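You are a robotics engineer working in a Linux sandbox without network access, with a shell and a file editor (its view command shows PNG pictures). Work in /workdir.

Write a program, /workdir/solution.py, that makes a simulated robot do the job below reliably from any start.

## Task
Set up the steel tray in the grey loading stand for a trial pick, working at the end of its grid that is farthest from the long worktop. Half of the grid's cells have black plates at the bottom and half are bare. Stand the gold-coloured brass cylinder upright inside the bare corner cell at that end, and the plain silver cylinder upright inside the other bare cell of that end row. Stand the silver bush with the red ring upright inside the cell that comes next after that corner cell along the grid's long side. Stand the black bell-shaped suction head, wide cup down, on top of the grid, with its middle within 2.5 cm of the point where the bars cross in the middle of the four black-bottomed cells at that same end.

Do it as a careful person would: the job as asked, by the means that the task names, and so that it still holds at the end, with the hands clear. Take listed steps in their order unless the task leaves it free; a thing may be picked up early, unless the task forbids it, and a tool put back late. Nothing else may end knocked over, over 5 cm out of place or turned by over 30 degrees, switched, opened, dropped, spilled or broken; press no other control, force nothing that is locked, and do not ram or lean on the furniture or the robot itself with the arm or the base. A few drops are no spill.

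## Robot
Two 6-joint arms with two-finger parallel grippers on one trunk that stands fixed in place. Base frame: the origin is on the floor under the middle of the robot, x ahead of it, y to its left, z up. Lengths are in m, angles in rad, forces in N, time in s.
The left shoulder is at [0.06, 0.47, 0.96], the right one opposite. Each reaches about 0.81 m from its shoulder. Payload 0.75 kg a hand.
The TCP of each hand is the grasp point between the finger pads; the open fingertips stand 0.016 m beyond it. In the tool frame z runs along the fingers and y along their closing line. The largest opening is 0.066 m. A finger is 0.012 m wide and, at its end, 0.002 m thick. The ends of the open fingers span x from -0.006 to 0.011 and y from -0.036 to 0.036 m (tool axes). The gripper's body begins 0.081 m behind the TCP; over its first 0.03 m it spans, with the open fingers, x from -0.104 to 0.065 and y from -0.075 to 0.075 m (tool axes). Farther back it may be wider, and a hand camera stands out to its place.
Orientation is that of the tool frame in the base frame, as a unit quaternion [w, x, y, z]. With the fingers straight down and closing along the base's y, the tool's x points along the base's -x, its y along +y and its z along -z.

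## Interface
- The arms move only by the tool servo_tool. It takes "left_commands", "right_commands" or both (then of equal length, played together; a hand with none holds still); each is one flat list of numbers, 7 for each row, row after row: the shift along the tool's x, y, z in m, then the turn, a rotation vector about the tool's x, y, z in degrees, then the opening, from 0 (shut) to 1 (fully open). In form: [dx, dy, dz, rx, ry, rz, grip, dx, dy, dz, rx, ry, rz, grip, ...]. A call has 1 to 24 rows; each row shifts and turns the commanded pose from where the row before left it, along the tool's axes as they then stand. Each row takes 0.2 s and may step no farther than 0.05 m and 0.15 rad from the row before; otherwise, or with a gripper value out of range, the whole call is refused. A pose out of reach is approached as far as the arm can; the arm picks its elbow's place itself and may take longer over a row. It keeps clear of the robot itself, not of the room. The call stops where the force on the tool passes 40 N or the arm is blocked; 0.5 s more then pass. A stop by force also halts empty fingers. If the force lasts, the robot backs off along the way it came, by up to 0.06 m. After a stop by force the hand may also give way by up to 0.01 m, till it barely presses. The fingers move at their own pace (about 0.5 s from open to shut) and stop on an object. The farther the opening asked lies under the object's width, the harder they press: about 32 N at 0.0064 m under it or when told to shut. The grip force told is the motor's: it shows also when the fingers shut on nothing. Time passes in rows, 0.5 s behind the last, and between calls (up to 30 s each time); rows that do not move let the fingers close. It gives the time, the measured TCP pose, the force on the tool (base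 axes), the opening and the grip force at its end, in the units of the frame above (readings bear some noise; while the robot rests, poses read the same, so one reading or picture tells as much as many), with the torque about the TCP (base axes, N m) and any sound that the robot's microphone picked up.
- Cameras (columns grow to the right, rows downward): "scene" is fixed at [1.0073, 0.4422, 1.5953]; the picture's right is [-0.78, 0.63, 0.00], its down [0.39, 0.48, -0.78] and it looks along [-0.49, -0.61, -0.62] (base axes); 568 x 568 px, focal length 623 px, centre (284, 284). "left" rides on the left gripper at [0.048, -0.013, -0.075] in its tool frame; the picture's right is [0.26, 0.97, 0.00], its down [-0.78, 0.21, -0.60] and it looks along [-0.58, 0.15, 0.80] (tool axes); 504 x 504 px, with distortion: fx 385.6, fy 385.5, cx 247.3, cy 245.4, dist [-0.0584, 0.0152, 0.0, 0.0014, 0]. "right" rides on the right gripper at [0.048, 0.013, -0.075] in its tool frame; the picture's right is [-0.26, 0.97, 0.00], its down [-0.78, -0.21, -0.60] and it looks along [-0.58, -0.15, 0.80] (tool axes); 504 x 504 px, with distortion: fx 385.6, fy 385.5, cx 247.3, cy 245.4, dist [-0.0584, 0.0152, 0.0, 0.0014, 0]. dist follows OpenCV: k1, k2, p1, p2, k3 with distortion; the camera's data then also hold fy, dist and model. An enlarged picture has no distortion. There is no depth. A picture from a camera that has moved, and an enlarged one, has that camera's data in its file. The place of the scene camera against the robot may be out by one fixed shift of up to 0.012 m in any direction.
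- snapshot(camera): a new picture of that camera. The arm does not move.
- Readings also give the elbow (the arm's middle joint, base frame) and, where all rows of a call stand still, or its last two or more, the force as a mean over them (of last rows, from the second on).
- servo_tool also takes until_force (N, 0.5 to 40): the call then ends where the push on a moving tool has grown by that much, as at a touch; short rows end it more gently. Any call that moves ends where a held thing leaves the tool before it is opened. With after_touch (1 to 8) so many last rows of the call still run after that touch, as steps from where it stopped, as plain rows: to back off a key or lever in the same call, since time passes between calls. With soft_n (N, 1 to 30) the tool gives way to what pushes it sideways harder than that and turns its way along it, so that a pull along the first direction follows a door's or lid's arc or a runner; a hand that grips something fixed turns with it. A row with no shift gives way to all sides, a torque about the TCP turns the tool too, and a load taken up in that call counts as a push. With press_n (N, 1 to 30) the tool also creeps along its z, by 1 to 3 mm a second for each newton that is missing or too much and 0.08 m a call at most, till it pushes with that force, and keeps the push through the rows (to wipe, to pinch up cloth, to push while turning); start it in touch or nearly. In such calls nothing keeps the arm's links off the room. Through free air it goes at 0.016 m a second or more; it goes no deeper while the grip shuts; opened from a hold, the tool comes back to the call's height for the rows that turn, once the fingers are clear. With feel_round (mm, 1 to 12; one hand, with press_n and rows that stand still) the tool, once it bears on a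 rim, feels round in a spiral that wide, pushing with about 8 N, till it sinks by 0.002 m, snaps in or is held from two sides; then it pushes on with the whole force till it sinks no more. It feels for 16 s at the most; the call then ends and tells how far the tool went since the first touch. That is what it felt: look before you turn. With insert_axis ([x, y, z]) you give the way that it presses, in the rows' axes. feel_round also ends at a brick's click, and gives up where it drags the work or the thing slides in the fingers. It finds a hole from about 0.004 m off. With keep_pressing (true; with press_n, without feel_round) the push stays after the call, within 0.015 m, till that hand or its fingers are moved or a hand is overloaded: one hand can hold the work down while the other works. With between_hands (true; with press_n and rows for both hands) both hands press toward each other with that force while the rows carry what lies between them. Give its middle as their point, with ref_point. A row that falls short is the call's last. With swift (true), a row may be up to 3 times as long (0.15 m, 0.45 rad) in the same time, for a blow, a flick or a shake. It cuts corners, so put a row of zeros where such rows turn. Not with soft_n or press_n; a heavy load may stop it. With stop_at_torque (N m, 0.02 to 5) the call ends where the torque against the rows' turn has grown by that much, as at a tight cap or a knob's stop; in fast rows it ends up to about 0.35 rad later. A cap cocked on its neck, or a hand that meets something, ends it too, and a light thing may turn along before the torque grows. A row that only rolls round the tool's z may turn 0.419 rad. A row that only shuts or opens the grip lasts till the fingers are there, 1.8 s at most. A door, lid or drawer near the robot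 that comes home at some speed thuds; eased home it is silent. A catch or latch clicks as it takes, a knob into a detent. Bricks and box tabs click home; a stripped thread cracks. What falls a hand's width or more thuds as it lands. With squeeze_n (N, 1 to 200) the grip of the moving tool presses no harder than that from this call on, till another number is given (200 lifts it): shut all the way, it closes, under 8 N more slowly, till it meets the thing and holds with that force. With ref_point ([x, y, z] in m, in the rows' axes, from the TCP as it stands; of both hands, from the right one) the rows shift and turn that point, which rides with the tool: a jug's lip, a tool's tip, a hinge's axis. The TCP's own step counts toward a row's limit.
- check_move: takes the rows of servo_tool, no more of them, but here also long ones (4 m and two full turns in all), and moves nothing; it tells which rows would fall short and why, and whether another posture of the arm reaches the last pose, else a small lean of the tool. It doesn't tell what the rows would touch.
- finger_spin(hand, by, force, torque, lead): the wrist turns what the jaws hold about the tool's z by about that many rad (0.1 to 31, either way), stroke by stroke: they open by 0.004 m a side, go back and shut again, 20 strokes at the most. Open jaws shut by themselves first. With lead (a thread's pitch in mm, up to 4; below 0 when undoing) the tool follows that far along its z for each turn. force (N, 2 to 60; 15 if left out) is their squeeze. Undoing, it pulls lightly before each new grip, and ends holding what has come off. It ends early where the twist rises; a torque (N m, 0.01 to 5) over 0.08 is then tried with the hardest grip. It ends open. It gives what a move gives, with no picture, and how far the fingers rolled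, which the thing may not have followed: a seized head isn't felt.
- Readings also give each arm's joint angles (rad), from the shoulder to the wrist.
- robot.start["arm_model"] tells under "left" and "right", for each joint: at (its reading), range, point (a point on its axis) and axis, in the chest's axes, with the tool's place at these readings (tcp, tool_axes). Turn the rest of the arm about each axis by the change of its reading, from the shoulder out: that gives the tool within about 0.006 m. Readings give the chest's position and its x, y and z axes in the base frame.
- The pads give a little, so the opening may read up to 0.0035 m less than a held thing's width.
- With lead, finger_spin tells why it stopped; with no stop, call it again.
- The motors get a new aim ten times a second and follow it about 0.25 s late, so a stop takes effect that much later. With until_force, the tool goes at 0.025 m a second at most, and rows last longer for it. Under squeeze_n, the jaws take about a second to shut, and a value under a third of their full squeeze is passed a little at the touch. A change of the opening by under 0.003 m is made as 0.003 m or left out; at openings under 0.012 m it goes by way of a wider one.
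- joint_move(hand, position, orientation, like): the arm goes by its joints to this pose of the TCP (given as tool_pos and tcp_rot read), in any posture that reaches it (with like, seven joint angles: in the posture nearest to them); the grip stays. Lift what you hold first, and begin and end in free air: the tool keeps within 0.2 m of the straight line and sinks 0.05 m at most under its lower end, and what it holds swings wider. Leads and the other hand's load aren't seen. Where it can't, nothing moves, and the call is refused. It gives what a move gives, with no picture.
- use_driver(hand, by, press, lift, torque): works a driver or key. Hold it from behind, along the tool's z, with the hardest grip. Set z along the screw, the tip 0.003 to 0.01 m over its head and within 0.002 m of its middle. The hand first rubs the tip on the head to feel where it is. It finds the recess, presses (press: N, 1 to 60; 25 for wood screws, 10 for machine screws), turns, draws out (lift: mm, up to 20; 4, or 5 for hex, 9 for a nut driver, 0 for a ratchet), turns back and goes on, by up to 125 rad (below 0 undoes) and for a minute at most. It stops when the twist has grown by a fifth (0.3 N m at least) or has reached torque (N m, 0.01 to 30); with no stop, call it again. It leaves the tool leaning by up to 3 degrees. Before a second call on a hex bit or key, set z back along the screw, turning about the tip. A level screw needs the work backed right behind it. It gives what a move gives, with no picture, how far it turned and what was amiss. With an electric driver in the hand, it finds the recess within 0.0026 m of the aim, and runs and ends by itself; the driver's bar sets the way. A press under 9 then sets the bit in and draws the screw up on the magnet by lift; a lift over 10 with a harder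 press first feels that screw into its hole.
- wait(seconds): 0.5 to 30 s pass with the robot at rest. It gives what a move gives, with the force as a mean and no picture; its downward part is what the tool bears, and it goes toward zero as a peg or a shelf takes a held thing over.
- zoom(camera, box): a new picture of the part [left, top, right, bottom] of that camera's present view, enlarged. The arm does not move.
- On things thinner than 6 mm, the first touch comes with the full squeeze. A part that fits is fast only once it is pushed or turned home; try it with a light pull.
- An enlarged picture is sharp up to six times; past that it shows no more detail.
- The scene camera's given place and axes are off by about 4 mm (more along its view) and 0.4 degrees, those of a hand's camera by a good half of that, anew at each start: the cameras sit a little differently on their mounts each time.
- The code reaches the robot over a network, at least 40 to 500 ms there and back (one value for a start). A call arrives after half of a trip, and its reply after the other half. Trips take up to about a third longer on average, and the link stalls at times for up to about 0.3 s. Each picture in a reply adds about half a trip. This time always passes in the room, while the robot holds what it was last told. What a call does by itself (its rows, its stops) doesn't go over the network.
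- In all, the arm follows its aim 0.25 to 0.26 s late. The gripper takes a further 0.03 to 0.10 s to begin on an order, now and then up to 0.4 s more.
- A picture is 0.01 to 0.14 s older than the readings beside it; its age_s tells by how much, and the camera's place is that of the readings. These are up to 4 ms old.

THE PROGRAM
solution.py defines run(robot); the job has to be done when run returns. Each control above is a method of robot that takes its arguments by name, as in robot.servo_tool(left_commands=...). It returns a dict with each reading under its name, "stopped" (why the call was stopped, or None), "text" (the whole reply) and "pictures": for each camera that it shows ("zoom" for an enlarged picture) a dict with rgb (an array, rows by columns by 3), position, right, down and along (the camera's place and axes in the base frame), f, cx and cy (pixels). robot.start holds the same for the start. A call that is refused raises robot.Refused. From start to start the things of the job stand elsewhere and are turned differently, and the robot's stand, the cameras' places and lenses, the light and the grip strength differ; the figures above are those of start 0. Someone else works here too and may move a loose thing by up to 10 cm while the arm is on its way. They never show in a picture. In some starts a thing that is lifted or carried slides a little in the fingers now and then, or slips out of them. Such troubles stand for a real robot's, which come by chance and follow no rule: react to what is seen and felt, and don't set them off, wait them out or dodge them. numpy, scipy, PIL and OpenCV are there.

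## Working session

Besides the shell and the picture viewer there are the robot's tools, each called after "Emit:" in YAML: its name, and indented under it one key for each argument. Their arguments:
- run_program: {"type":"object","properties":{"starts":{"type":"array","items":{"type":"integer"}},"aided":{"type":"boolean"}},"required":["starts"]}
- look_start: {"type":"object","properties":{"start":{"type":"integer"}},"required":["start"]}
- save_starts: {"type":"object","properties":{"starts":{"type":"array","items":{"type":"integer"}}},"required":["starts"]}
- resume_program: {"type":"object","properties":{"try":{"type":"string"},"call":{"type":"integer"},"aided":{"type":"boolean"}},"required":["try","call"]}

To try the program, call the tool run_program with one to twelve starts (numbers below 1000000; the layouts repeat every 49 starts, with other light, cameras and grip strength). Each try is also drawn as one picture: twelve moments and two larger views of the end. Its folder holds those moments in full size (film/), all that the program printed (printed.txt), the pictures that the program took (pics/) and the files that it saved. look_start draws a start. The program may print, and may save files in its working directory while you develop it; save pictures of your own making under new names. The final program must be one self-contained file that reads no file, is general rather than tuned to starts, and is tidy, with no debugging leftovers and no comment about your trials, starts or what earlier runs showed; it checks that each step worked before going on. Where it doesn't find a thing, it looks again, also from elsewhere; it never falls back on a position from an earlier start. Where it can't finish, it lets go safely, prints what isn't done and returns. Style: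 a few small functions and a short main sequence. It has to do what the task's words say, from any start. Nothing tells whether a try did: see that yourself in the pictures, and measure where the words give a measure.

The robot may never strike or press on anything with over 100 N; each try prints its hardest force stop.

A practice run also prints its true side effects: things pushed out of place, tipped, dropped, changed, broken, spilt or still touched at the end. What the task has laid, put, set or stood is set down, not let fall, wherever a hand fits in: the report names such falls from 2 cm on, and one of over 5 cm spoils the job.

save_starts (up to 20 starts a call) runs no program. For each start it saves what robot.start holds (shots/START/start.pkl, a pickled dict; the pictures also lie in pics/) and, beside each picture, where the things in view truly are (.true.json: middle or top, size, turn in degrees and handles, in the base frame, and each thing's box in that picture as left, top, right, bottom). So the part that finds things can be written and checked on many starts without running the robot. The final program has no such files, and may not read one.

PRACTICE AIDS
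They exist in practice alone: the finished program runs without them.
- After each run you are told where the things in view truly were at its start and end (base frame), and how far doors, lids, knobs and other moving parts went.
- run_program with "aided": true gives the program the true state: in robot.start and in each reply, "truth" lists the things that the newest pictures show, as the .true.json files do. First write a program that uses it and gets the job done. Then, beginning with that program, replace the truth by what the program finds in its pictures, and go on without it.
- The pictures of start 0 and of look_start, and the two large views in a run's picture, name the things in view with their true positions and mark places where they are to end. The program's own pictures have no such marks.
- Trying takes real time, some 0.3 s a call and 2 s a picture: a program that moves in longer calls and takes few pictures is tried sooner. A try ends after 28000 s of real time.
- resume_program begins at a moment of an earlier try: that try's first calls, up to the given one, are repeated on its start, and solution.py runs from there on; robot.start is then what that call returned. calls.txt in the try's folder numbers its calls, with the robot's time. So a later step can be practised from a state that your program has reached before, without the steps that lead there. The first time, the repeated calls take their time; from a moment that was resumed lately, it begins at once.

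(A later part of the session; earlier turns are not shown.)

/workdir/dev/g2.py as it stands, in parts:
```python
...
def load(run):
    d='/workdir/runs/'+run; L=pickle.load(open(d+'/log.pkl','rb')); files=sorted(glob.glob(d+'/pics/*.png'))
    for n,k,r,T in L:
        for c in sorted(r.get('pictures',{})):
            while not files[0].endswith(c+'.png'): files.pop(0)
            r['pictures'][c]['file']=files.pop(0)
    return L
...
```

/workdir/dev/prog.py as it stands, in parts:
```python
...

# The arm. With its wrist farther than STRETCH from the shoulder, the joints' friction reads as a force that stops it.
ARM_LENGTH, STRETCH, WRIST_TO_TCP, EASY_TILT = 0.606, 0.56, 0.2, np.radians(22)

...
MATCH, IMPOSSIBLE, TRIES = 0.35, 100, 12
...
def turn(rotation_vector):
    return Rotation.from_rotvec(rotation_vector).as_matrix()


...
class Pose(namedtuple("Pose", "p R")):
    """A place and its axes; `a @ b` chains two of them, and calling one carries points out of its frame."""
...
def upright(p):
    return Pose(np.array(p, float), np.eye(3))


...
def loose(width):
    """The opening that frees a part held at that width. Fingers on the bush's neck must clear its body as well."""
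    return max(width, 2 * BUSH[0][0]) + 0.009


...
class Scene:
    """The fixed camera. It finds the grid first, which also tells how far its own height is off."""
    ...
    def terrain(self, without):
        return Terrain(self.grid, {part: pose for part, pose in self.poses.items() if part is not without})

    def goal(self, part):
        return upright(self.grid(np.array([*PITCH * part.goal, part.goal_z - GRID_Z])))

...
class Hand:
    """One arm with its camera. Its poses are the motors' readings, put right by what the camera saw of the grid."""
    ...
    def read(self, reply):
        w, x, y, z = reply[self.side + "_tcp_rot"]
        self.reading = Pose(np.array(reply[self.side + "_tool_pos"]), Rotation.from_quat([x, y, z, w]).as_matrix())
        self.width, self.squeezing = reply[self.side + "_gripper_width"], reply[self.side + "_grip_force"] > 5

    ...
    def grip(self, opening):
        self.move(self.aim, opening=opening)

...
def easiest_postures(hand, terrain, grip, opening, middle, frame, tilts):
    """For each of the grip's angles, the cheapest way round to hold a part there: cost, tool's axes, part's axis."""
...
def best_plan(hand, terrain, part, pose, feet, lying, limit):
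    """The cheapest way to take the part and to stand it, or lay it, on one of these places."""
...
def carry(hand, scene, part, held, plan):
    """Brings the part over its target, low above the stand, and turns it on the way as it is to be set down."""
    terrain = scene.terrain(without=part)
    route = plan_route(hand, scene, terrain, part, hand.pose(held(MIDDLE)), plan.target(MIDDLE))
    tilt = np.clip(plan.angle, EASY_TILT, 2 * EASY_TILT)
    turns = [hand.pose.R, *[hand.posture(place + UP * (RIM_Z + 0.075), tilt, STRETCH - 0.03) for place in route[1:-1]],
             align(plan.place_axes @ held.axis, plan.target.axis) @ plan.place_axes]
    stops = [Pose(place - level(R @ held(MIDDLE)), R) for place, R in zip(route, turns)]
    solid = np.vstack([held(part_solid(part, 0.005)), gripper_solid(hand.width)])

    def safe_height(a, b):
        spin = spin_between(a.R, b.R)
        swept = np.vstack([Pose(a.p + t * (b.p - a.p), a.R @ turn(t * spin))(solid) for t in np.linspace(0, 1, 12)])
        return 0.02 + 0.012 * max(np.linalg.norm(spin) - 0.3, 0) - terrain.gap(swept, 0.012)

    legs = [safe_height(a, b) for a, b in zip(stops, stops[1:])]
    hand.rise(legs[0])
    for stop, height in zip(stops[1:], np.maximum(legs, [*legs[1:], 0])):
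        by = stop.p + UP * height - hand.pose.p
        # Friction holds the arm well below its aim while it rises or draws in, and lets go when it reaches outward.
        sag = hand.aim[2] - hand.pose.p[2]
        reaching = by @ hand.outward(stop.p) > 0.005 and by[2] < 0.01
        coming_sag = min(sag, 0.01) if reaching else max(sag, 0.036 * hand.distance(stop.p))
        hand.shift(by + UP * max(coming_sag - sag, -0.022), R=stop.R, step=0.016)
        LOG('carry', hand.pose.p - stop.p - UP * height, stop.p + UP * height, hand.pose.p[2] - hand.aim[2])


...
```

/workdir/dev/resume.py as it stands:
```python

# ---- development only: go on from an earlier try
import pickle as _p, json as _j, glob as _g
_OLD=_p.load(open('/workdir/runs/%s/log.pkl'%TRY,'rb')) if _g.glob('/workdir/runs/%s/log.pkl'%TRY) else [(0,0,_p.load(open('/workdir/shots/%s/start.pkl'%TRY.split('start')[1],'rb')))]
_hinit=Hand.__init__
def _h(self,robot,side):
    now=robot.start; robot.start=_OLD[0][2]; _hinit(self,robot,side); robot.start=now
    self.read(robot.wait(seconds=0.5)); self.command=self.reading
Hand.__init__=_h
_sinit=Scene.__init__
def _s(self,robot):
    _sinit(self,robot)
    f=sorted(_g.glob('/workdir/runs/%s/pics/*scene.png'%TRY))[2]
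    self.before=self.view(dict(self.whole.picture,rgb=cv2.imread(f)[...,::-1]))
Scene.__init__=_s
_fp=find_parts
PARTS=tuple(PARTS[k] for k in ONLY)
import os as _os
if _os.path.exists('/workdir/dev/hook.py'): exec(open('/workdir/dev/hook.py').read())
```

```bash
cd /workdir && sed -n 600,872p dev/prog.py
```

```text
        return Terrain(self.grid, {part: pose for part, pose in self.poses.items() if part is not without})

    def goal(self, part):
        return upright(self.grid(np.array([*PITCH * part.goal, part.goal_z - GRID_Z])))

    def in_place(self, part):
        pose = self.poses.get(part)
        return bool(pose) and pose.axis[2] > 0.99 and np.abs(pose.p - self.goal(part).p).max() < 0.014


# ---------------------------------------------------------------- an arm

class Hand:
    """One arm with its camera. Its poses are the motors' readings, put right by what the camera saw of the grid."""

    def __init__(self, robot, side):
        self.robot, self.side, self.opening = robot, side, FULL_OPENING
        self.shoulder = np.add(robot.start["chest position"], robot.start["arm_model"][side]["point"][1])
        self.mount_error = upright([0, 0, 0])
        self.forget()
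        self.read(robot.start)
        self.command = self.reading
        self.mount = self.reading.inverse() @ camera_pose(robot.start["pictures"][side])

    def forget(self):
        """Goes by the bare readings till the grid has been looked at anew."""
        self.offset, self.twist, self.surveyed = np.zeros(3), np.eye(3), False

    def read(self, reply):
        w, x, y, z = reply[self.side + "_tcp_rot"]
        self.reading = Pose(np.array(reply[self.side + "_tool_pos"]), Rotation.from_quat([x, y, z, w]).as_matrix())
        self.width, self.squeezing = reply[self.side + "_gripper_width"], reply[self.side + "_grip_force"] > 5

    @property
    def pose(self):
        return Pose(self.reading.p + self.offset, self.reading.R @ self.twist)

    @property
    def aim(self):
        return self.command.p + self.offset

    def outward(self, point):
        return unit(level(point - self.shoulder))

    def distance(self, point):
        return np.linalg.norm(level(point - self.shoulder), axis=-1)

    def leaning(self, point, tilt):
        out = self.outward(point)
        return tool_axes(np.arctan2(out[..., 1], out[..., 0]), tilt)

    def effort(self, p, R, stretch=STRETCH):
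        """What these tool poses cost: their turn from the easiest posture, and the wrist's reach beyond `stretch`.

        The wrist can neither be straight nor bend over backward, nor roll all the way round.
        """
        fingers = R @ self.twist[2]
        wrist = p - self.offset - WRIST_TO_TCP * fingers - self.shoulder
        reach = np.linalg.norm(wrist, axis=-1)
        forearm_slope = np.arcsin(wrist[..., 2] / reach) - np.arccos(np.minimum(reach / ARM_LENGTH, 1))
        ahead, down = (fingers * unit(level(wrist))).sum(-1), -fingers[..., 2]
        bent = ahead * np.sin(forearm_slope) + down * np.cos(forearm_slope)
        straight = ahead * np.cos(forearm_slope) - down * np.sin(forearm_slope)
        angle = np.arccos(np.clip(((self.leaning(p, EASY_TILT) * R).sum((-2, -1)) - 1) / 2, -1, 1))
        barred = (reach > 0.595) | (angle > 2.3) | (down < 0.35)
        barred |= (bent < 0.12) | (straight > 0.965) | (straight < -0.4)
        return angle + 40 * np.maximum(reach - stretch, 0) + 12 * np.maximum(0.8 - down, 0) ** 2 + IMPOSSIBLE * barred

    def posture(self, point, tilt=EASY_TILT, stretch=STRETCH):
        """The tool's axes at that point, leaning outward as nearly by `tilt` as the arm can."""
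        tilts = np.radians(np.arange(10, 65))
        R = self.leaning(point, tilts)
        return R[np.argmin(self.effort(point, R, stretch) + 2 * np.abs(tilts - tilt))]

    def servo(self, rows, **how):
        """Plays the rows; tells whether the arm could follow them all."""
        reply = self.robot.servo_tool(**{self.side + "_commands": np.ravel(rows).tolist()}, **how)
        self.read(reply)
        if reply["stopped"] or "out of reach" in reply["text"]:
            LOG('SHORT', [line for line in reply["text"].split("\n") if "out of reach" in line])
            self.command = self.reading
        if reply["stopped"]:
            raise Trouble(reply["stopped"])
        return "out of reach" not in reply["text"]

    def move(self, p, R=None, opening=None, step=0.03):
        """Moves the aim along a straight line. The soft arm comes to rest up to a centimetre or two off it."""
        start = self.command
        self.command = Pose(p - self.offset, start.R if R is None else R @ self.twist.T)
        self.opening = self.opening if opening is None else min(opening, FULL_OPENING)
        shift, spin = self.command.p - start.p, spin_between(start.R, self.command.R)
        n = int(max(np.linalg.norm(shift) / step, np.linalg.norm(spin) / 0.11)) + 1
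        rows = [[*shift @ start.R @ turn(spin * i / n) / n, *np.degrees(spin / n), self.opening / FULL_OPENING]
                for i in range(n)]
        return all(self.servo(rows[first:first + 24]) for first in range(0, n, 24))

    def shift(self, by, **how):
        self.move(self.aim + by, **how)

    def grip(self, opening):
        self.move(self.aim, opening=opening)

    def rise(self, z):
        """Goes straight up till the tool is at least that high, leaning outward as far as spares the elbow."""
        if self.pose.p[2] < z:
            top, leans = level(self.aim) + UP * (z + 0.012), np.radians(np.arange(20))
            R = turn(np.outer(leans, np.cross(self.outward(top), UP))) @ self.command.R @ self.twist
            self.move(top + 0.002 * self.outward(top), R[np.argmin(self.effort(top, R) + 2 * leans)], step=0.012)
        for _ in range(3):
            if self.pose.p[2] < z - 0.004:
                self.shift(UP * (z - self.pose.p[2]), step=0.012)

    def touch_down(self, steps):
        """Sinks till the tool lags behind its aim, because what it holds has met the ground; then eases off."""
        lag = self.pose.p[2] - self.aim[2]
        for _ in range(steps):
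            self.shift(-UP * 0.004)
            LOG('touch', self.pose.p, self.pose.p[2] - self.aim[2])
            if self.pose.p[2] - self.aim[2] > lag + 0.0045:
                break
        self.move(level(self.aim) + UP * (self.pose.p[2] - lag - 0.002))

    def park(self):
        spot = self.shoulder * [1, 0.9, 1] + [0.21, 0, 0.11]
        R = self.leaning(spot, 0.2)
        self.rise(RIM_Z + 0.11 + 0.03 * np.linalg.norm(spin_between(self.pose.R, self.posture(self.pose.p))))
        if not self.move(spot, R, FULL_OPENING, step=0.04):
            x, y, z, w = Rotation.from_matrix(R).as_quat().tolist()
            self.read(self.robot.joint_move(hand=self.side, position=spot.tolist(), orientation=[w, x, y, z]))
            self.command = Pose(spot, R)
        # Drawn in and empty, the arm follows closely. If it seems not to, the robot has moved its aim by itself.
        if np.linalg.norm(spin_between(self.command.R, self.reading.R)) > 0.04:
            LOG('RESYNC')
            self.command = self.reading

    def look(self):
        picture = self.robot.snapshot(camera=self.side)["pictures"][self.side]
        self.reading = camera_pose(picture) @ self.mount.inverse()
        return View(picture, self.pose @ self.mount_error @ self.mount)

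    def find_fingers(self, view):
        """Learns from the open fingers in the picture how the camera really sits on the hand."""
        seen, match = fit(view, finger_edges(self.width), self.pose, [0.003] * 6, self.pose.p)
        LOG('fingers', (self.pose.inverse() @ seen).p, match)
        if match > MATCH:
            self.mount_error = seen.inverse() @ self.pose @ self.mount_error
            view.camera = self.pose @ self.mount_error @ self.mount
        return match > MATCH

    def find_grid(self, view, grid, doubt, covers=()):
        """Learns from the grid in the picture where the hand really is."""
        behind = np.array([[0.03, 0.04, -0.06], [-0.015, 0.03, -0.06]])
        fingers = [self.pose(np.vstack([corners, (behind + [0, self.width / 2, 0]) * [1, side, 1]]))
                   for side, corners in zip((-1, 1), finger_corners(self.width))]
        edges = grid_edges(view, grid, [*fingers, *covers])
        seen, match = fit(view, edges, grid, [doubt] * 3 + [5 * doubt] * 3, self.pose.p, int(5e8 * doubt ** 2))
        LOG('first', match, len(edges[0]))
        if match < MATCH or len(edges[0]) < 120:
            return False
        # A bar's two edges look alike, so that fit may be off by a bar's width.
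        shifts = lattice((-1, 0, 1), (-1, 0, 1), [0]) * [*PITCH - CELL, 0]
        fits = [fit(view, edges, seen @ upright(d), [0.0015] * 3 + [0.008] * 3, self.pose.p, 600) for d in shifts]
        seen = max(fits, key=lambda found: found[1])[0]
        true = grid @ seen.inverse() @ self.pose
        LOG('grid', true.p - self.pose.p, np.degrees(spin_between(self.pose.R, true.R)).round(1), max(f[1] for f in fits), len(edges[0]))
        self.offset, self.twist = true.p - self.reading.p, self.reading.R.T @ true.R
        view.camera = self.pose @ self.mount_error @ self.mount
        return True

    def hover(self, point, back=0.09, height=0.15):
        """Looks at a point from above and behind."""
        spot = level(point) - back * self.outward(point) + UP * (max(point[2] - 0.03, GRID_Z) + height)
        self.move(spot + UP * 0.025, self.posture(spot + UP * 0.03), FULL_OPENING)
        self.move(spot)
        return self.look()


# ---------------------------------------------------------------- looking with the hands

def survey(hand, scene):
    """Looks at the grid with the empty hand, to learn how far its readings are off."""
    goal = scene.goal(next(part for part in PARTS if part.side == hand.side))
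    for back, height in ((0.09, 0.15), (0.13, 0.18), (0.06, 0.13)):
        if not hand.surveyed:
            view = hand.hover(goal.p, back, height)
            hand.surveyed = hand.find_fingers(view) and hand.find_grid(view, scene.grid, 0.01)
    if not hand.surveyed:
        raise Trouble("the hand's camera did not find the grid")


def along_the_rim(hand, scene, part):
    """Looks for a part along the hand's side of the rim."""
    survey(hand, scene)
    places = scene.rim_places()
    for x, y in ((-0.38, 0.02), (-0.38, 0.2), (-0.22, 0.27), (-0.04, 0.27)):
        middle = scene.grid(np.array([x, np.copysign(y, hand.shoulder[1]), 0.05]))
        view = hand.hover(middle, 0.16, 0.17)
        near = places[np.linalg.norm(places - middle, axis=1) < 0.13]
        yield surest(recognise(view, part, guess, (0.005, 0.005, 0.003)) for guess in spot(view, part, near))
    hand.park()


def close_view(hand, scene, part):
    """A picture from close by of the place where the part was last."""
    survey(hand, scene)
    view = hand.hover(scene.poses[part](MIDDLE), 0.1, 0.12)
    hand.find_grid(view, scene.grid, 0.005)
    return view


def from_above(hand, scene, part):
    """Looks for a part that has been set in its place, where another part may hide it from the scene camera."""
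    if scene.in_place(part):
        yield recognise(close_view(hand, scene, part), part, scene.poses[part], (0.005, 0.005, 0.002))
        hand.park()


def find_part(hand, scene, part):
    """Looks for a part where it is likeliest, then all over the stand, then with the hand; tells if it was seen."""
    searches = ((scene.where_it_was, partial(from_above, hand, scene), scene.on_the_rim),
                (scene.where_it_changed, scene.toppled_there), (partial(along_the_rim, hand, scene),))
    if any(scene.find(part, group) for group in searches):
        return True
    return bool(scene.misses.pop(part, None)) and find_part(hand, scene, part)


def find_parts(hands, scene, parts):
    """Looks for these parts anew, and gives those that were seen."""
    scene.refresh()
    seen = [part for part in parts if find_part(hands[part.side], scene, part)]
    if seen == parts:
        scene.before = scene.whole
    return seen


def examine(hand, scene, part):
    """Measures a part that is not standing on the rim from close by, and which way round the brass cylinder lies."""
    middle = scene.poses[part](MIDDLE)
    from_afar, view = scene.zoom(middle, 0.07), close_view(hand, scene, part)
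    deeper = middle + 0.03 * unit(middle - from_afar.camera.p)
    scene.find(part, [lambda _: [recognise_fallen(view, part, near) for near in (middle, deeper)]])
    pose = scene.poses[part]
    if part is BRASS and abs(pose.axis[2]) < 0.8 and lip_at_foot(from_afar, pose) + lip_at_foot(view, pose) < 0:
        scene.poses[part] = flipped(pose)


def sight(hand, part, guess, doubt):
    """The part's pose as the hand's camera sees it."""
    pose, match = fit_part(hand.look(), part, guess, doubt)
    LOG('sight', part.name, pose(MIDDLE) - guess(MIDDLE), np.degrees(np.cross(guess.axis, pose.axis)).round(1), match)
    if match < MATCH:
        raise Trouble("it is not where it was expected")
    return pose


# ---------------------------------------------------------------- planning a move

# A grip: the height on the part at which the pads lie, the fingers' opening before it, and the angles between the
# fingers and the part's downward direction that it allows. A plan takes a part from `start` to `target` in one grip.
Grip = namedtuple("Grip", "height width opening angles cost")
Plan = namedtuple("Plan", "cost grip angle start pick_axes target place_axes")


def grips(part):
    foot, top = 2 * part.profile[0][0], 2 * part.profile[-1][0]
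    from_above, from_below = np.radians(np.arange(-94, 95, 2)), np.radians(np.arange(90, 271, 4))
    yield Grip(part.grip, top, min(top + 0.02, FULL_OPENING), from_above, 0.0)
    yield Grip(part.grip + 0.005, top, top + 0.009, from_above, 0.6)
    yield Grip(0.008, foot, foot + 0.01, from_below, 0.0)
    if part.profile == CYLINDER:
        yield Grip(0.054, top, top + 0.008, from_below, 0.8)
```

```bash
cd /workdir && ls runs | tail -20 && ls runs/058_start202 && sed -n 30,75p runs/058_start202/calls.txt | cut -c1-260; cat dev/build.sh dev/buildr.sh dev/final.py
```

```text
057_start2
057_start21
057_start30
057_start38
057_start9
058_start193
058_start194
058_start195
058_start196
058_start197
058_start198
058_start199
058_start200
058_start201
058_start202
058_start203
058_start204
059_start202
060_start202
061_start202
calls.txt
film
film.png
pics
printed.txt
solution.py
30 43.5 s servo_tool
31 43.6 s snapshot
32 45.3 s servo_tool
33 46.1 s servo_tool
34 46.9 s servo_tool
35 47.7 s servo_tool
36 48.9 s servo_tool
37 50.3 s servo_tool
38 51.3 s servo_tool
39 52.7 s servo_tool
40 54.1 s servo_tool
41 55.5 s servo_tool
42 57.0 s servo_tool
43 57.1 s snapshot
44 60.2 s servo_tool
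45 62.0 s servo_tool
46 63.6 s servo_tool
47 64.4 s servo_tool
48 65.2 s servo_tool
49 66.1 s servo_tool
50 66.9 s servo_tool
51 67.7 s servo_tool
52 68.5 s servo_tool
53 69.5 s servo_tool
54 72.5 s servo_tool
55 73.3 s servo_tool
56 76.3 s servo_tool
57 76.4 s snapshot
58 76.9 s zoom
59 78.6 s zoom
60 79.5 s zoom
61 80.5 s zoom
62 86.3 s zoom
63 91.9 s zoom
64 98.2 s zoom
65 102.9 s zoom
66 103.8 s zoom
67 104.8 s zoom
68 109.1 s servo_tool
69 109.9 s servo_tool
70 110.0 s snapshot
71 113.0 s zoom
72 114.1 s servo_tool
73 114.9 s servo_tool
74 115.0 s snapshot
75 126.0 s servo_tool
cd /workdir
if [ -n "$1" ]; then (cat dev/prog.py; echo "WHICH='$1'; SEED=${2:-0}; LEGS=${3:-[0,0,0,1,1,2]}"; cat dev/inject.py dev/wrap.py) > solution.py
else cat dev/prog.py dev/wrap.py > solution.py; fi
cd /workdir; (cat dev/prog.py; echo "TRY='$1'; ONLY=$2"; cat dev/resume.py dev/wrap.py) > solution.py
import re
lines=[l for l in open('/workdir/dev/prog.py') if not l.lstrip().startswith('LOG(')]
out=[]
for i,l in enumerate(lines):
    if l.rstrip().endswith(' as trouble:') and not any('trouble' in m for m in lines[i+1:i+3]): l=l.replace(' as trouble:',':')
    out.append(l)
s=''.join(out); assert 'LOG' not in s
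compile(s,'solution.py','exec')
open('/workdir/solution.py','w').write(s)
for i,l in enumerate(out,1):
    if len(l.rstrip('\n'))>120: print(i,len(l),l)
print(len(out),'lines')
```

```bash
cd /workdir && cat dev/wrap.py dev/sh.sh; echo ----; cat runs/060_start202/printed.txt | cut -c1-600; echo ----; cat runs/061_start202/printed.txt | cut -c1-600
```

```text
# ---- development wrapper (not part of the final program)
import pickle as _pk, time as _time, traceback as _tb
_LOG=[]; _TXT=[]; _T={}; _NOW=[0.0]
def _fmt(a):
    if isinstance(a,np.ndarray): return str((a*1000).round(1) if np.abs(a).max()<0.09 else a.round(3))
    if isinstance(a,(float,np.floating)): return '%.4g'%a
    return str(a)
def LOG(*a):
    _TXT.append('%6.1f #%d '%(_NOW[0],len(_LOG))+' '.join(_fmt(x) for x in a))
class _Proxy:
    def __init__(s,r):
        s._r=r; s.Refused=r.Refused; s.start=s._note('start',{},r.start)
    def _note(s,n,k,rep):
        _NOW[0]=rep.get('time',_NOW[0])
        for t in rep.get('truth',[]) or []:
            o=_T.get(t['name'])
            if o and 'centre' in t and t['name'] in ('steel cell grid','brass blank','aluminium blank','red-ringed short bush','suction head') and np.abs(np.subtract(o['centre'],t['centre'])).max()>0.0015: LOG('   truth',t['name'][:9],t['centre'],t.get('tilt'))
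            _T[t['name']]=t
        if rep.get('stopped'): LOG('STOP',rep['stopped'])
        _LOG.append((n,k,{a:({c:{x:y for x,y in p.items() if x!='rgb'} for c,p in b.items()} if a=='pictures' else b) for a,b in rep.items()},dict(_T)))
        return {a:b for a,b in rep.items() if a!='truth'}
    def __getattr__(s,n):
        f=getattr(s._r,n)
        return lambda **k: s._note(n,k,f(**k))
_run=run
def run(robot):
    try: _run(_Proxy(robot))
    except Exception: _TXT.append(_tb.format_exc()); raise
    finally:
        _pk.dump(_LOG,open('log.pkl','wb')); open('log.txt','w').write('\n'.join(_TXT)+'\n')
grep -v "recognise\|change\| first \|centre\|fingers\|touch\|lean\|sight\|held\|inhand\| miss \|carry\| down \[.*\] 0.0[0-9]* -\?0" /workdir/runs/$1/log.txt | sed 's/  */ /g' | awk '/truth/{k=$4; l[k]=$0; p=1; next} {if(p){for(k in l) print l[k]; delete l; p=0}; print}' | sed 's/^ *[0-9.]* //; s/suction head//; s/ pick \[.*\] to / to /' | cut -c1-75
----
stopped in row 4 (right hand): the force on the tool passed its limit at 40 N (the readings are from after the stop); the commanded pose is now the measured one {'right_tool_pos': [0.5265, -0.0457, 0.8695], 'right_tcp_rot': [0.182, -0.356, 0.915, 0.047], 'right_contact_force': [-11.3, -10.3, -4.0], 'right_gripper_width': 0.0343, 'right_grip_force': 31.7, 'right_elbow': [0.252, -0.2899, 1.1149]}
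[('brass', [0.526, -0.054, 0.837], 3), ('steel', [0.698, 0.048, 0.817], 0), ('steel', [0.699, 0.049, 0.812], 0)]
----
stopped in row 1 (right hand): the force on the tool passed its limit at 40 N (the readings are from after the stop); the commanded pose is now the measured one {'right_tool_pos': [0.5301, -0.0414, 0.8856], 'right_tcp_rot': [0.189, -0.355, 0.914, 0.052], 'right_contact_force': [-8.9, -8.6, -4.0], 'right_gripper_width': 0.0343, 'right_grip_force': 31.7, 'right_elbow': [0.252, -0.2899, 1.1159]}
time: 60.2
left_tool_pos: [0.2689, 0.4244, 1.0693]
left_tcp_ [0.754, 0.841, 0.0, 0.881, -0.052, 1.028, 0.031]
```

```bash
cd /workdir && head -c 9000 runs/059_start202/printed.txt
```

```text
(no output)
```

```bash
cd /workdir && cat > dev/fric.py <<'E'
import pickle,glob,sys,numpy as np
rows=[]
for f in sorted(glob.glob('runs/*/log.pkl')):
    run=f.split('/')[1]
    if int(run[:3])<int(sys.argv[1]): continue
    try: L=pickle.load(open(f,'rb'))
    except Exception as e: continue
    best=(0,)
    for i,(n,k,rep,T) in enumerate(L):
        if n!='servo_tool': continue
        side='left' if 'left_commands' in k else 'right'
        F=np.linalg.norm(rep[side+'_contact_force']); el=rep[side+'_joint angles'][3]
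        rows.append((F,el,int(run.split('start')[1]),bool(rep['stopped'])))
        if F>best[0]: best=(round(F,1),el,i,side,rep[side+'_tool_pos'])
    if len(sys.argv)>2: print(run,best)
R=np.array(rows)
for a in np.arange(0.3,1.8,0.1):
    m=(R[:,1]>=a)&(R[:,1]<a+0.1)
    if m.sum(): print('%.1f n=%d'%(a,m.sum()),np.percentile(R[m,0],[50,90,99,100]).round(1),'stops',int(R[m,3].sum()))
E
python dev/fric.py 27; python dev/fric.py 59 v | head -3
```

```text
0.3 n=4 [16.6 29.1 32.4 32.7] stops 0
0.4 n=1 [36.8 36.8 36.8 36.8] stops 0
0.5 n=7 [28.7 37.5 37.8 37.9] stops 0
0.6 n=12 [29.9 33.1 34.1 34.2] stops 0
0.7 n=41 [27.9 32.4 35.2 35.5] stops 0
0.8 n=356 [10.3 29.9 35.3 37.2] stops 1
0.9 n=1656 [ 9.1 27.  32.3 37.9] stops 5
1.0 n=977 [ 8.5 23.4 28.7 32.8] stops 1
1.1 n=682 [ 9.1 23.1 27.  30.8] stops 2
1.2 n=701 [13.  23.4 26.7 27.8] stops 1
1.3 n=585 [12.9 22.1 25.3 38.2] stops 1
1.4 n=539 [15.4 21.3 24.2 29.6] stops 1
1.5 n=482 [12.9 19.8 22.2 27.5] stops 2
1.6 n=265 [14.9 18.7 21.8 26.1] stops 2
1.7 n=283 [14.1 18.3 19.8 20.4] stops 0
059_start202 (np.float64(35.5), 0.775, 40, 'right', [0.5288, -0.0376, 0.9178])
0.7 n=2 [21.2 32.6 35.2 35.5] stops 0
0.8 n=3 [ 9.3 13.7 14.7 14.8] stops 0
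```

```bash
cd /workdir && ls dev shots | head -120 | tr '\n' ' '; echo; ls shots/6 shots/6/pics; python - <<'E'
import json
t=json.load(open('/workdir/shots/6/pics/000_scene.true.json'))
print(json.dumps(t)[:2500])
E
```

```text
dev: aided1.py build.sh buildr.sh c1.py c2.py c3.py c4.py c5.py common.py d1.py d2.py d3.py d4.py d5.py d6.py d7.py d8.py d9.py drop.py dump_lu.py ev.sh final.py final_1.py final_v10.py final_v6.py final_v7.py final_v8.py fric.py g1.py g2.py g3.py g4.py g5.py g6.py g7.py g8.py inject.py lg.sh lip0.py lip1.py lip2.py lu1.py lu2.py lying.py mont.py p1.py p2.py p3.py p4.py pr.py prog.py prog_v1.py prog_v10.py prog_v2.py prog_v3.py prog_v4.py prog_v5.py prog_v6.py prog_v7.py prog_v8.py prog_v9.py r1.py replay.py resume.py s1.py s2.py sh.sh st1.py st2.py summ.py t1.py t10.py t11.py t2.py t3.py t4.py t5.py t6.py t7.py t8.py t9.py vis.py wrap.py x1.py x2.py  shots: 0 1 10 11 12 13 14 15 16 17 174 18 185 19 2 20 21 22 23 24 25 26 27 28 29 3 30 31 32 33 34 35 
shots/6:
pics
start.pkl

shots/6/pics:
000_left.json
000_left.png
000_left.true.json
000_right.json
000_right.png
000_right.true.json
000_scene.json
000_scene.png
000_scene.true.json
{"time_s": 0.0, "things": [{"name": "red-ringed short bush", "centre": [0.612, -0.244, 0.889], "size": [0.035, 0.035, 0.057], "yaw": -103.0, "tilt": 0, "foot_top_z": [0.86, 0.917], "box": [129, 284, 151, 319]}, {"name": "second outer open grid cell", "top": [0.599, -0.048, 0.795], "size": [0.057, 0.057], "yaw": 90.0}, {"name": "aluminium blank", "centre": [0.555, -0.189, 0.89], "size": [0.035, 0.035, 0.06], "yaw": 93.0, "tilt": 0, "foot_top_z": [0.86, 0.92], "box": [172, 277, 195, 314]}, {"name": "first inner open grid cell", "top": [0.532, 0.017, 0.795], "size": [0.057, 0.057], "yaw": 90.0}, {"name": "brass blank",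 "centre": [0.336, -0.102, 0.89], "size": [0.035, 0.035, 0.06], "yaw": 38.0, "tilt": 0, "foot_top_z": [0.86, 0.92], "box": [287, 236, 306, 272]}, {"name": "suction head", "centre": [0.423, 0.318, 0.89], "size": [0.057, 0.057, 0.06], "yaw": 65.0, "tilt": 0, "foot_top_z": [0.86, 0.92], "box": [457, 362, 502, 414]}, {"name": "steel cell grid", "centre": [0.698, 0.049, 0.817], "size": [0.29, 0.448, 0.045], "yaw": 90.0, "tilt": 0, "foot_top_z": [0.795, 0.84], "box": [53, 313, 388, 568]}, {"name": "vent button", "centre": [0.423, 0.318, 0.922], "handles": [[0.423, 0.318, 0.925]], "moves": "slides", "axis": [0.0, 0.0, -1.0], "now": -0.0, "shut_open": [0.0, 0.003], "box": [478, 370, 488, 379]}, {"name": "black nest plate", "centre": [0.599, 0.114, 0.8], "size": [0.127, 0.185, 0.01], "yaw": 90.0, "tilt": 0, "foot_top_z": [0.795, 0.805], "box": [238, 375, 360, 487]}]}
```

```bash
cd /workdir && cp dev/prog.py dev/prog_v10.py && python - <<'E'
s=open('dev/prog.py').read()
def rep(a,b):
    global s
    assert s.count(a)==1,a
    s=s.replace(a,b)
rep("""# The arm. With its wrist farther than STRETCH from the shoulder, the joints' friction reads as a force that stops it.
ARM_LENGTH, STRETCH, WRIST_TO_TCP, EASY_TILT = 0.606, 0.56, 0.2, np.radians(22)""",
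"""# The arm. The farther its wrist is beyond STRETCH from the shoulder, the more the joints' friction reads as a force.
ARM_LENGTH, STRETCH, WRIST_TO_TCP, EASY_TILT = 0.606, 0.51, 0.2, np.radians(22)""")
rep("""        return angle + 40 * np.maximum(reach - stretch, 0) + 12 * np.maximum(0.8 - down, 0) ** 2 + IMPOSSIBLE * barred
""","""        strain = 260 * np.maximum(reach - stretch, 0) ** 2 + 12 * np.maximum(0.8 - down, 0) ** 2
        return angle + strain + IMPOSSIBLE * barred
""")
rep("STRETCH - 0.03)","STRETCH - 0.01)")
open('dev/prog.py','w').write(s)
E
cat > dev/pl.py <<'E'
import sys,json,pickle,numpy as np,importlib.util,types
def load(p):
    m=types.ModuleType('m'); m.LOG=lambda *a:None; exec(open(p).read(),m.__dict__); return m
NAMES=['brass blank','aluminium blank','red-ringed short bush','suction head']
def plans(m,k):
    st=pickle.load(open(f'/workdir/shots/{k}/start.pkl','rb'))
    T={}
    for c in ('left','right','scene'):
        T.update({t['name']:t for t in json.load(open(f'/workdir/shots/{k}/pics/000_{c}.true.json'))['things']})
    if not all(n in T for n in NAMES): return None
    rb=types.SimpleNamespace(start=st)
    hands={s:m.Hand(rb,s) for s in ('left','right')}
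    g=T['steel cell grid']; sc=m.Scene.__new__(m.Scene)
    sc.grid=m.Pose(np.array([*g['centre'][:2],m.GRID_Z]),m.turn([0,0,np.radians((g['yaw'])%180-90)]))
    sc.poses={p:m.upright([*T[n]['centre'][:2],m.RIM_Z]) for p,n in zip(m.PARTS,NAMES)}
    out=[]
    for p in m.PARTS:
        h=hands[p.side]; ter=sc.terrain(without=p)
        pl=m.best_plan(h,ter,p,sc.poses[p],[sc.goal(p).p],False,LIM)
        if pl is None or pl.cost>=100: out.append((np.nan,)*5)
        else:
            tcp=pl.target(m.UP*pl.grip.height)-pl.place_axes@m.PAD
            reach=np.linalg.norm(tcp-0.2*pl.place_axes[:,2]-h.shoulder)
            tcp0=pl.start(m.UP*pl.grip.height)-pl.pick_axes@m.PAD
            r0=np.linalg.norm(tcp0-0.2*pl.pick_axes[:,2]-h.shoulder)
            put=m.easiest_postures(h,ter,pl.grip,m.loose(pl.grip.width)-0.003,pl.target(m.MIDDLE),np.eye(3),pl.grip.angles)[0]
            out.append((np.degrees(pl.angle),reach,r0,put[np.argmin(np.abs(pl.grip.angles-pl.angle))],pl.grip.height))
        sc.poses[p]=sc.goal(p)
    return out
LIM=1.2
a,b=load('/workdir/dev/prog_v10.py'),load('/workdir/dev/prog.py')
for k in map(int,sys.argv[1:]):
    A,B=plans(a,k),plans(b,k)
    if A is None: print(k,'-'); continue
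    print(k,' | '.join('%2.0f>%2.0f %.3f>%.3f c%.1f'%(x[0],y[0],x[1],y[1],y[3]) for x,y in zip(A,B)),flush=True)
E
time python dev/pl.py $(seq 0 48)
```

```text
0 22>22 0.503>0.503 c0.1 | 28>36 0.521>0.495 c0.2 | 24>32 0.552>0.525 c0.3 | 42>42 0.553>0.553 c1.0
1 22>22 0.504>0.504 c0.1 | 38>40 0.489>0.483 c0.3 | 24>32 0.552>0.525 c0.3 | 42>42 0.554>0.554 c1.0
2 22>26 0.532>0.519 c0.1 | 28>36 0.554>0.528 c0.4 | 32>38 0.552>0.533 c0.5 | 32>40 0.554>0.528 c0.5
3 28>32 0.552>0.539 c0.5 | 40>40 0.553>0.553 c0.9 | 44>44 0.557>0.557 c1.1 | 44>44 0.555>0.555 c1.1
4 22>26 0.532>0.519 c0.1 | 28>36 0.554>0.528 c0.4 | 32>38 0.552>0.533 c0.5 | 32>40 0.554>0.528 c0.5
5 26>32 0.550>0.531 c0.4 | 38>44 0.557>0.539 c0.7 | 40>40 0.556>0.556 c1.0 | 24>34 0.552>0.518 c0.3
6 26>36 0.553>0.521 c0.4 | 38>42 0.557>0.546 c0.8 | 40>42 0.557>0.551 c0.9 | 24>34 0.551>0.517 c0.3
7 28>30 0.552>0.546 c0.6 | 38>44 0.560>0.542 c0.8 | 42>44 0.563>0.558 c1.1 | 44>44 0.554>0.554 c1.1
8 28>36 0.552>0.526 c0.4 | 40>42 0.553>0.547 c0.8 | 44>44 0.557>0.557 c1.1 | 44>44 0.555>0.555 c1.1
9 28>34 0.553>0.533 c0.5 | 40>42 0.554>0.548 c0.8 | 44>44 0.558>0.558 c1.1 | 44>44 0.554>0.554 c1.1
10 22>26 0.533>0.519 c0.1 | 28>38 0.555>0.522 c0.4 | 32>38 0.553>0.534 c0.5 | 32>38 0.553>0.533 c0.5
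11 22>26 0.532>0.519 c0.1 | 28>36 0.554>0.528 c0.4 | 32>36 0.552>0.539 c0.6 | 32>38 0.554>0.534 c0.5
12 22>26 0.533>0.519 c0.1 | 30>40 0.547>0.516 c0.4 | 32>38 0.552>0.533 c0.5 | 32>38 0.554>0.534 c0.5
13 22>26 0.533>0.519 c0.1 | 28>38 0.555>0.522 c0.4 | 32>38 0.553>0.534 c0.5 | 32>36 0.553>0.540 c0.6
14 22>26 0.533>0.519 c0.1 | 30>36 0.548>0.528 c0.4 | 32>38 0.553>0.534 c0.5 | 32>38 0.553>0.533 c0.5
15 22>22 0.504>0.504 c0.1 | 28>36 0.521>0.495 c0.2 | 24>32 0.552>0.525 c0.3 | 42>42 0.553>0.553 c1.0
16 22>26 0.533>0.519 c0.1 | 28>36 0.555>0.529 c0.4 | 32>38 0.553>0.534 c0.5 | 32>38 0.553>0.533 c0.5
17 28>36 0.556>0.531 c0.6 | 40>42 0.554>0.548 c0.8 | 44>44 0.558>0.558 c1.1 | 44>44 0.554>0.554 c1.1
18 26>34 0.551>0.524 c0.3 | 40>40 0.551>0.551 c0.9 | 40>40 0.557>0.557 c1.0 | 24>32 0.551>0.524 c0.3
19 22>26 0.532>0.518 c0.1 | 42>44 0.510>0.504 c0.5 | 32>38 0.552>0.533 c0.5 | 32>38 0.554>0.534 c0.5
20 22>26 0.533>0.519 c0.1 | 28>36 0.555>0.529 c0.4 | 32>38 0.553>0.534 c0.5 | 32>38 0.553>0.533 c0.5
21 22>26 0.533>0.519 c0.1 | 34>40 0.535>0.516 c0.4 | 32>38 0.553>0.534 c0.5 | 32>38 0.553>0.533 c0.5
22 22>26 0.532>0.518 c0.1 | 28>36 0.554>0.528 c0.4 | 32>38 0.552>0.533 c0.5 | 32>36 0.554>0.540 c0.6
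23 22>26 0.533>0.519 c0.1 | 28>36 0.555>0.529 c0.4 | 32>38 0.553>0.534 c0.5 | 32>38 0.553>0.533 c0.5
24 22>22 0.503>0.503 c0.1 | 22>28 0.542>0.521 c0.2 | 24>32 0.552>0.525 c0.3 | 42>42 0.553>0.553 c1.0
25 22>26 0.532>0.519 c0.1 | 28>38 0.554>0.522 c0.4 | 32>36 0.552>0.539 c0.6 | 32>40 0.554>0.528 c0.5
26 22>22 0.533>0.533 c0.3 | 28>36 0.555>0.529 c0.4 | 32>38 0.553>0.534 c0.5 | 32>36 0.553>0.540 c0.6
27 22>26 0.532>0.519 c0.1 | 28>32 0.554>0.541 c0.5 | 32>38 0.552>0.533 c0.5 | 32>38 0.554>0.534 c0.5
28 22>26 0.532>0.518 c0.1 | 28>36 0.554>0.528 c0.4 | 32>38 0.552>0.533 c0.5 | 32>38 0.554>0.534 c0.5
29 22>26 0.533>0.519 c0.1 | 28>38 0.554>0.522 c0.4 | 32>38 0.553>0.534 c0.5 | 32>38 0.553>0.533 c0.5
30 22>26 0.532>0.519 c0.1 | 28>38 0.554>0.522 c0.4 | 32>38 0.552>0.533 c0.5 | 32>38 0.553>0.534 c0.5
31 22>22 0.503>0.503 c0.1 | 34>40 0.501>0.483 c0.3 | 24>32 0.552>0.525 c0.3 | 42>42 0.554>0.554 c1.0
32 22>26 0.533>0.519 c0.1 | 28>38 0.555>0.522 c0.4 | 32>38 0.553>0.534 c0.5 | 32>38 0.553>0.533 c0.5
33 24>36 0.557>0.520 c0.4 | 38>42 0.557>0.545 c0.8 | 40>42 0.556>0.551 c0.9 | 24>34 0.552>0.518 c0.3
34 22>26 0.532>0.518 c0.1 | 38>42 0.522>0.510 c0.4 | 32>38 0.552>0.533 c0.5 | 32>38 0.554>0.534 c0.5
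35 26>34 0.550>0.524 c0.3 | 38>44 0.557>0.539 c0.7 | 40>42 0.556>0.550 c0.9 | 24>34 0.552>0.518 c0.3
36 28>36 0.552>0.526 c0.4 | 38>40 0.560>0.554 c0.9 | 44>44 0.558>0.558 c1.1 | 44>44 0.554>0.554 c1.1
37 22>22 0.504>0.504 c0.1 | 22>28 0.542>0.521 c0.2 | 24>32 0.552>0.525 c0.3 | 42>42 0.554>0.554 c1.0
38 22>26 0.532>0.519 c0.1 | 30>40 0.547>0.516 c0.4 | 32>38 0.552>0.533 c0.5 | 32>40 0.554>0.528 c0.5
39 22>26 0.533>0.519 c0.1 | 28>36 0.555>0.529 c0.4 | 32>38 0.553>0.534 c0.5 | 32>38 0.553>0.533 c0.5
40 22>22 0.503>0.503 c0.1 | 22>28 0.542>0.521 c0.2 | 24>32 0.552>0.525 c0.3 | 42>42 0.553>0.553 c1.0
41 22>26 0.533>0.519 c0.1 | 36>40 0.529>0.516 c0.4 | 32>38 0.553>0.534 c0.5 | 32>36 0.553>0.540 c0.6
42 22>22 0.503>0.503 c0.1 | 22>28 0.542>0.521 c0.2 | 24>32 0.552>0.525 c0.3 | 42>44 0.554>0.548 c1.0
43 22>26 0.532>0.519 c0.1 | 28>36 0.554>0.528 c0.4 | 32>38 0.552>0.533 c0.5 | 32>40 0.554>0.528 c0.5
44 22>26 0.532>0.518 c0.1 | 32>40 0.541>0.516 c0.4 | 32>38 0.552>0.533 c0.5 | 32>40 0.554>0.528 c0.5
45 22>26 0.532>0.518 c0.1 | 42>44 0.510>0.504 c0.5 | 32>38 0.552>0.533 c0.5 | 32>40 0.554>0.528 c0.5
46 22>26 0.532>0.518 c0.1 | 32>40 0.541>0.516 c0.4 | 32>36 0.552>0.539 c0.6 | 32>38 0.554>0.534 c0.5
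47 22>26 0.532>0.518 c0.1 | 28>36 0.554>0.528 c0.4 | 32>38 0.552>0.533 c0.5 | 32>40 0.553>0.527 c0.5
48 22>26 0.532>0.519 c0.1 | 30>40 0.547>0.516 c0.4 | 32>38 0.552>0.533 c0.5 | 32>38 0.554>0.534 c0.5
real	4m52.618s
user	4m13.189s
sys	0m39.163s
```

```bash
cd /workdir && cat > dev/fric2.py <<'E'
import pickle,glob,sys,numpy as np
rows=[]
N=['brass blank','aluminium blank','red-ringed short bush','suction head']
for f in sorted(glob.glob('runs/*/log.pkl')):
    run=f.split('/')[1]
    if int(run[:3])<20: continue
    try: L=pickle.load(open(f,'rb'))
    except Exception as e: continue
    for i,(n,k,rep,T) in enumerate(L):
        if n!='servo_tool': continue
        side='left' if 'left_commands' in k else 'right'
        F=np.linalg.norm(rep[side+'_contact_force']); el=rep[side+'_joint angles'][3]
        p=np.array(rep[side+'_tool_pos']); who=-1
        if rep[side+'_grip_force']>5 and all(m in T for m in N):
            w=rep[side+'_gripper_width']
            if w>0.045: who=3
            elif w<0.03: who=2
            else: who=int(np.argmin([np.linalg.norm(np.array(T[m]['centre'])-p) for m in N[:2]]))
        rows.append((F,el,who,p[2]))
R=np.array(rows)
for who in (-1,0,1,2,3):
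  print(who,end=': ')
  for a in (0.7,0.85,0.95,1.05):
    m=(R[:,1]>=a)&(R[:,1]<a+(0.15 if a==0.7 else 0.1))&(R[:,2]==who)
    if m.sum(): print('%.2f n=%d'%(a,m.sum()),np.percentile(R[m,0],[90,99,100]).round(0),end=' | ')
  print()
E
python dev/fric2.py
```

```text
-1: 0.70 n=138 [27. 32. 33.] | 0.85 n=765 [25. 32. 33.] | 0.95 n=711 [28. 32. 33.] | 1.05 n=460 [24. 26. 30.] | 
0: 0.70 n=45 [35. 36. 36.] | 0.85 n=99 [33. 36. 38.] | 0.95 n=230 [29. 33. 35.] | 1.05 n=270 [23. 29. 30.] | 
1: 0.70 n=88 [33. 37. 39.] | 0.85 n=246 [29. 32. 35.] | 0.95 n=468 [21. 31. 34.] | 1.05 n=231 [24. 29. 31.] | 
2: 0.70 n=118 [32. 35. 35.] | 0.85 n=307 [27. 33. 36.] | 0.95 n=346 [13. 28. 29.] | 1.05 n=58 [24. 28. 31.] | 
3: 0.70 n=174 [30. 33. 34.] | 0.85 n=221 [29. 31. 33.] | 0.95 n=195 [26. 30. 31.] | 1.05 n=57 [25. 27. 27.] | 
```

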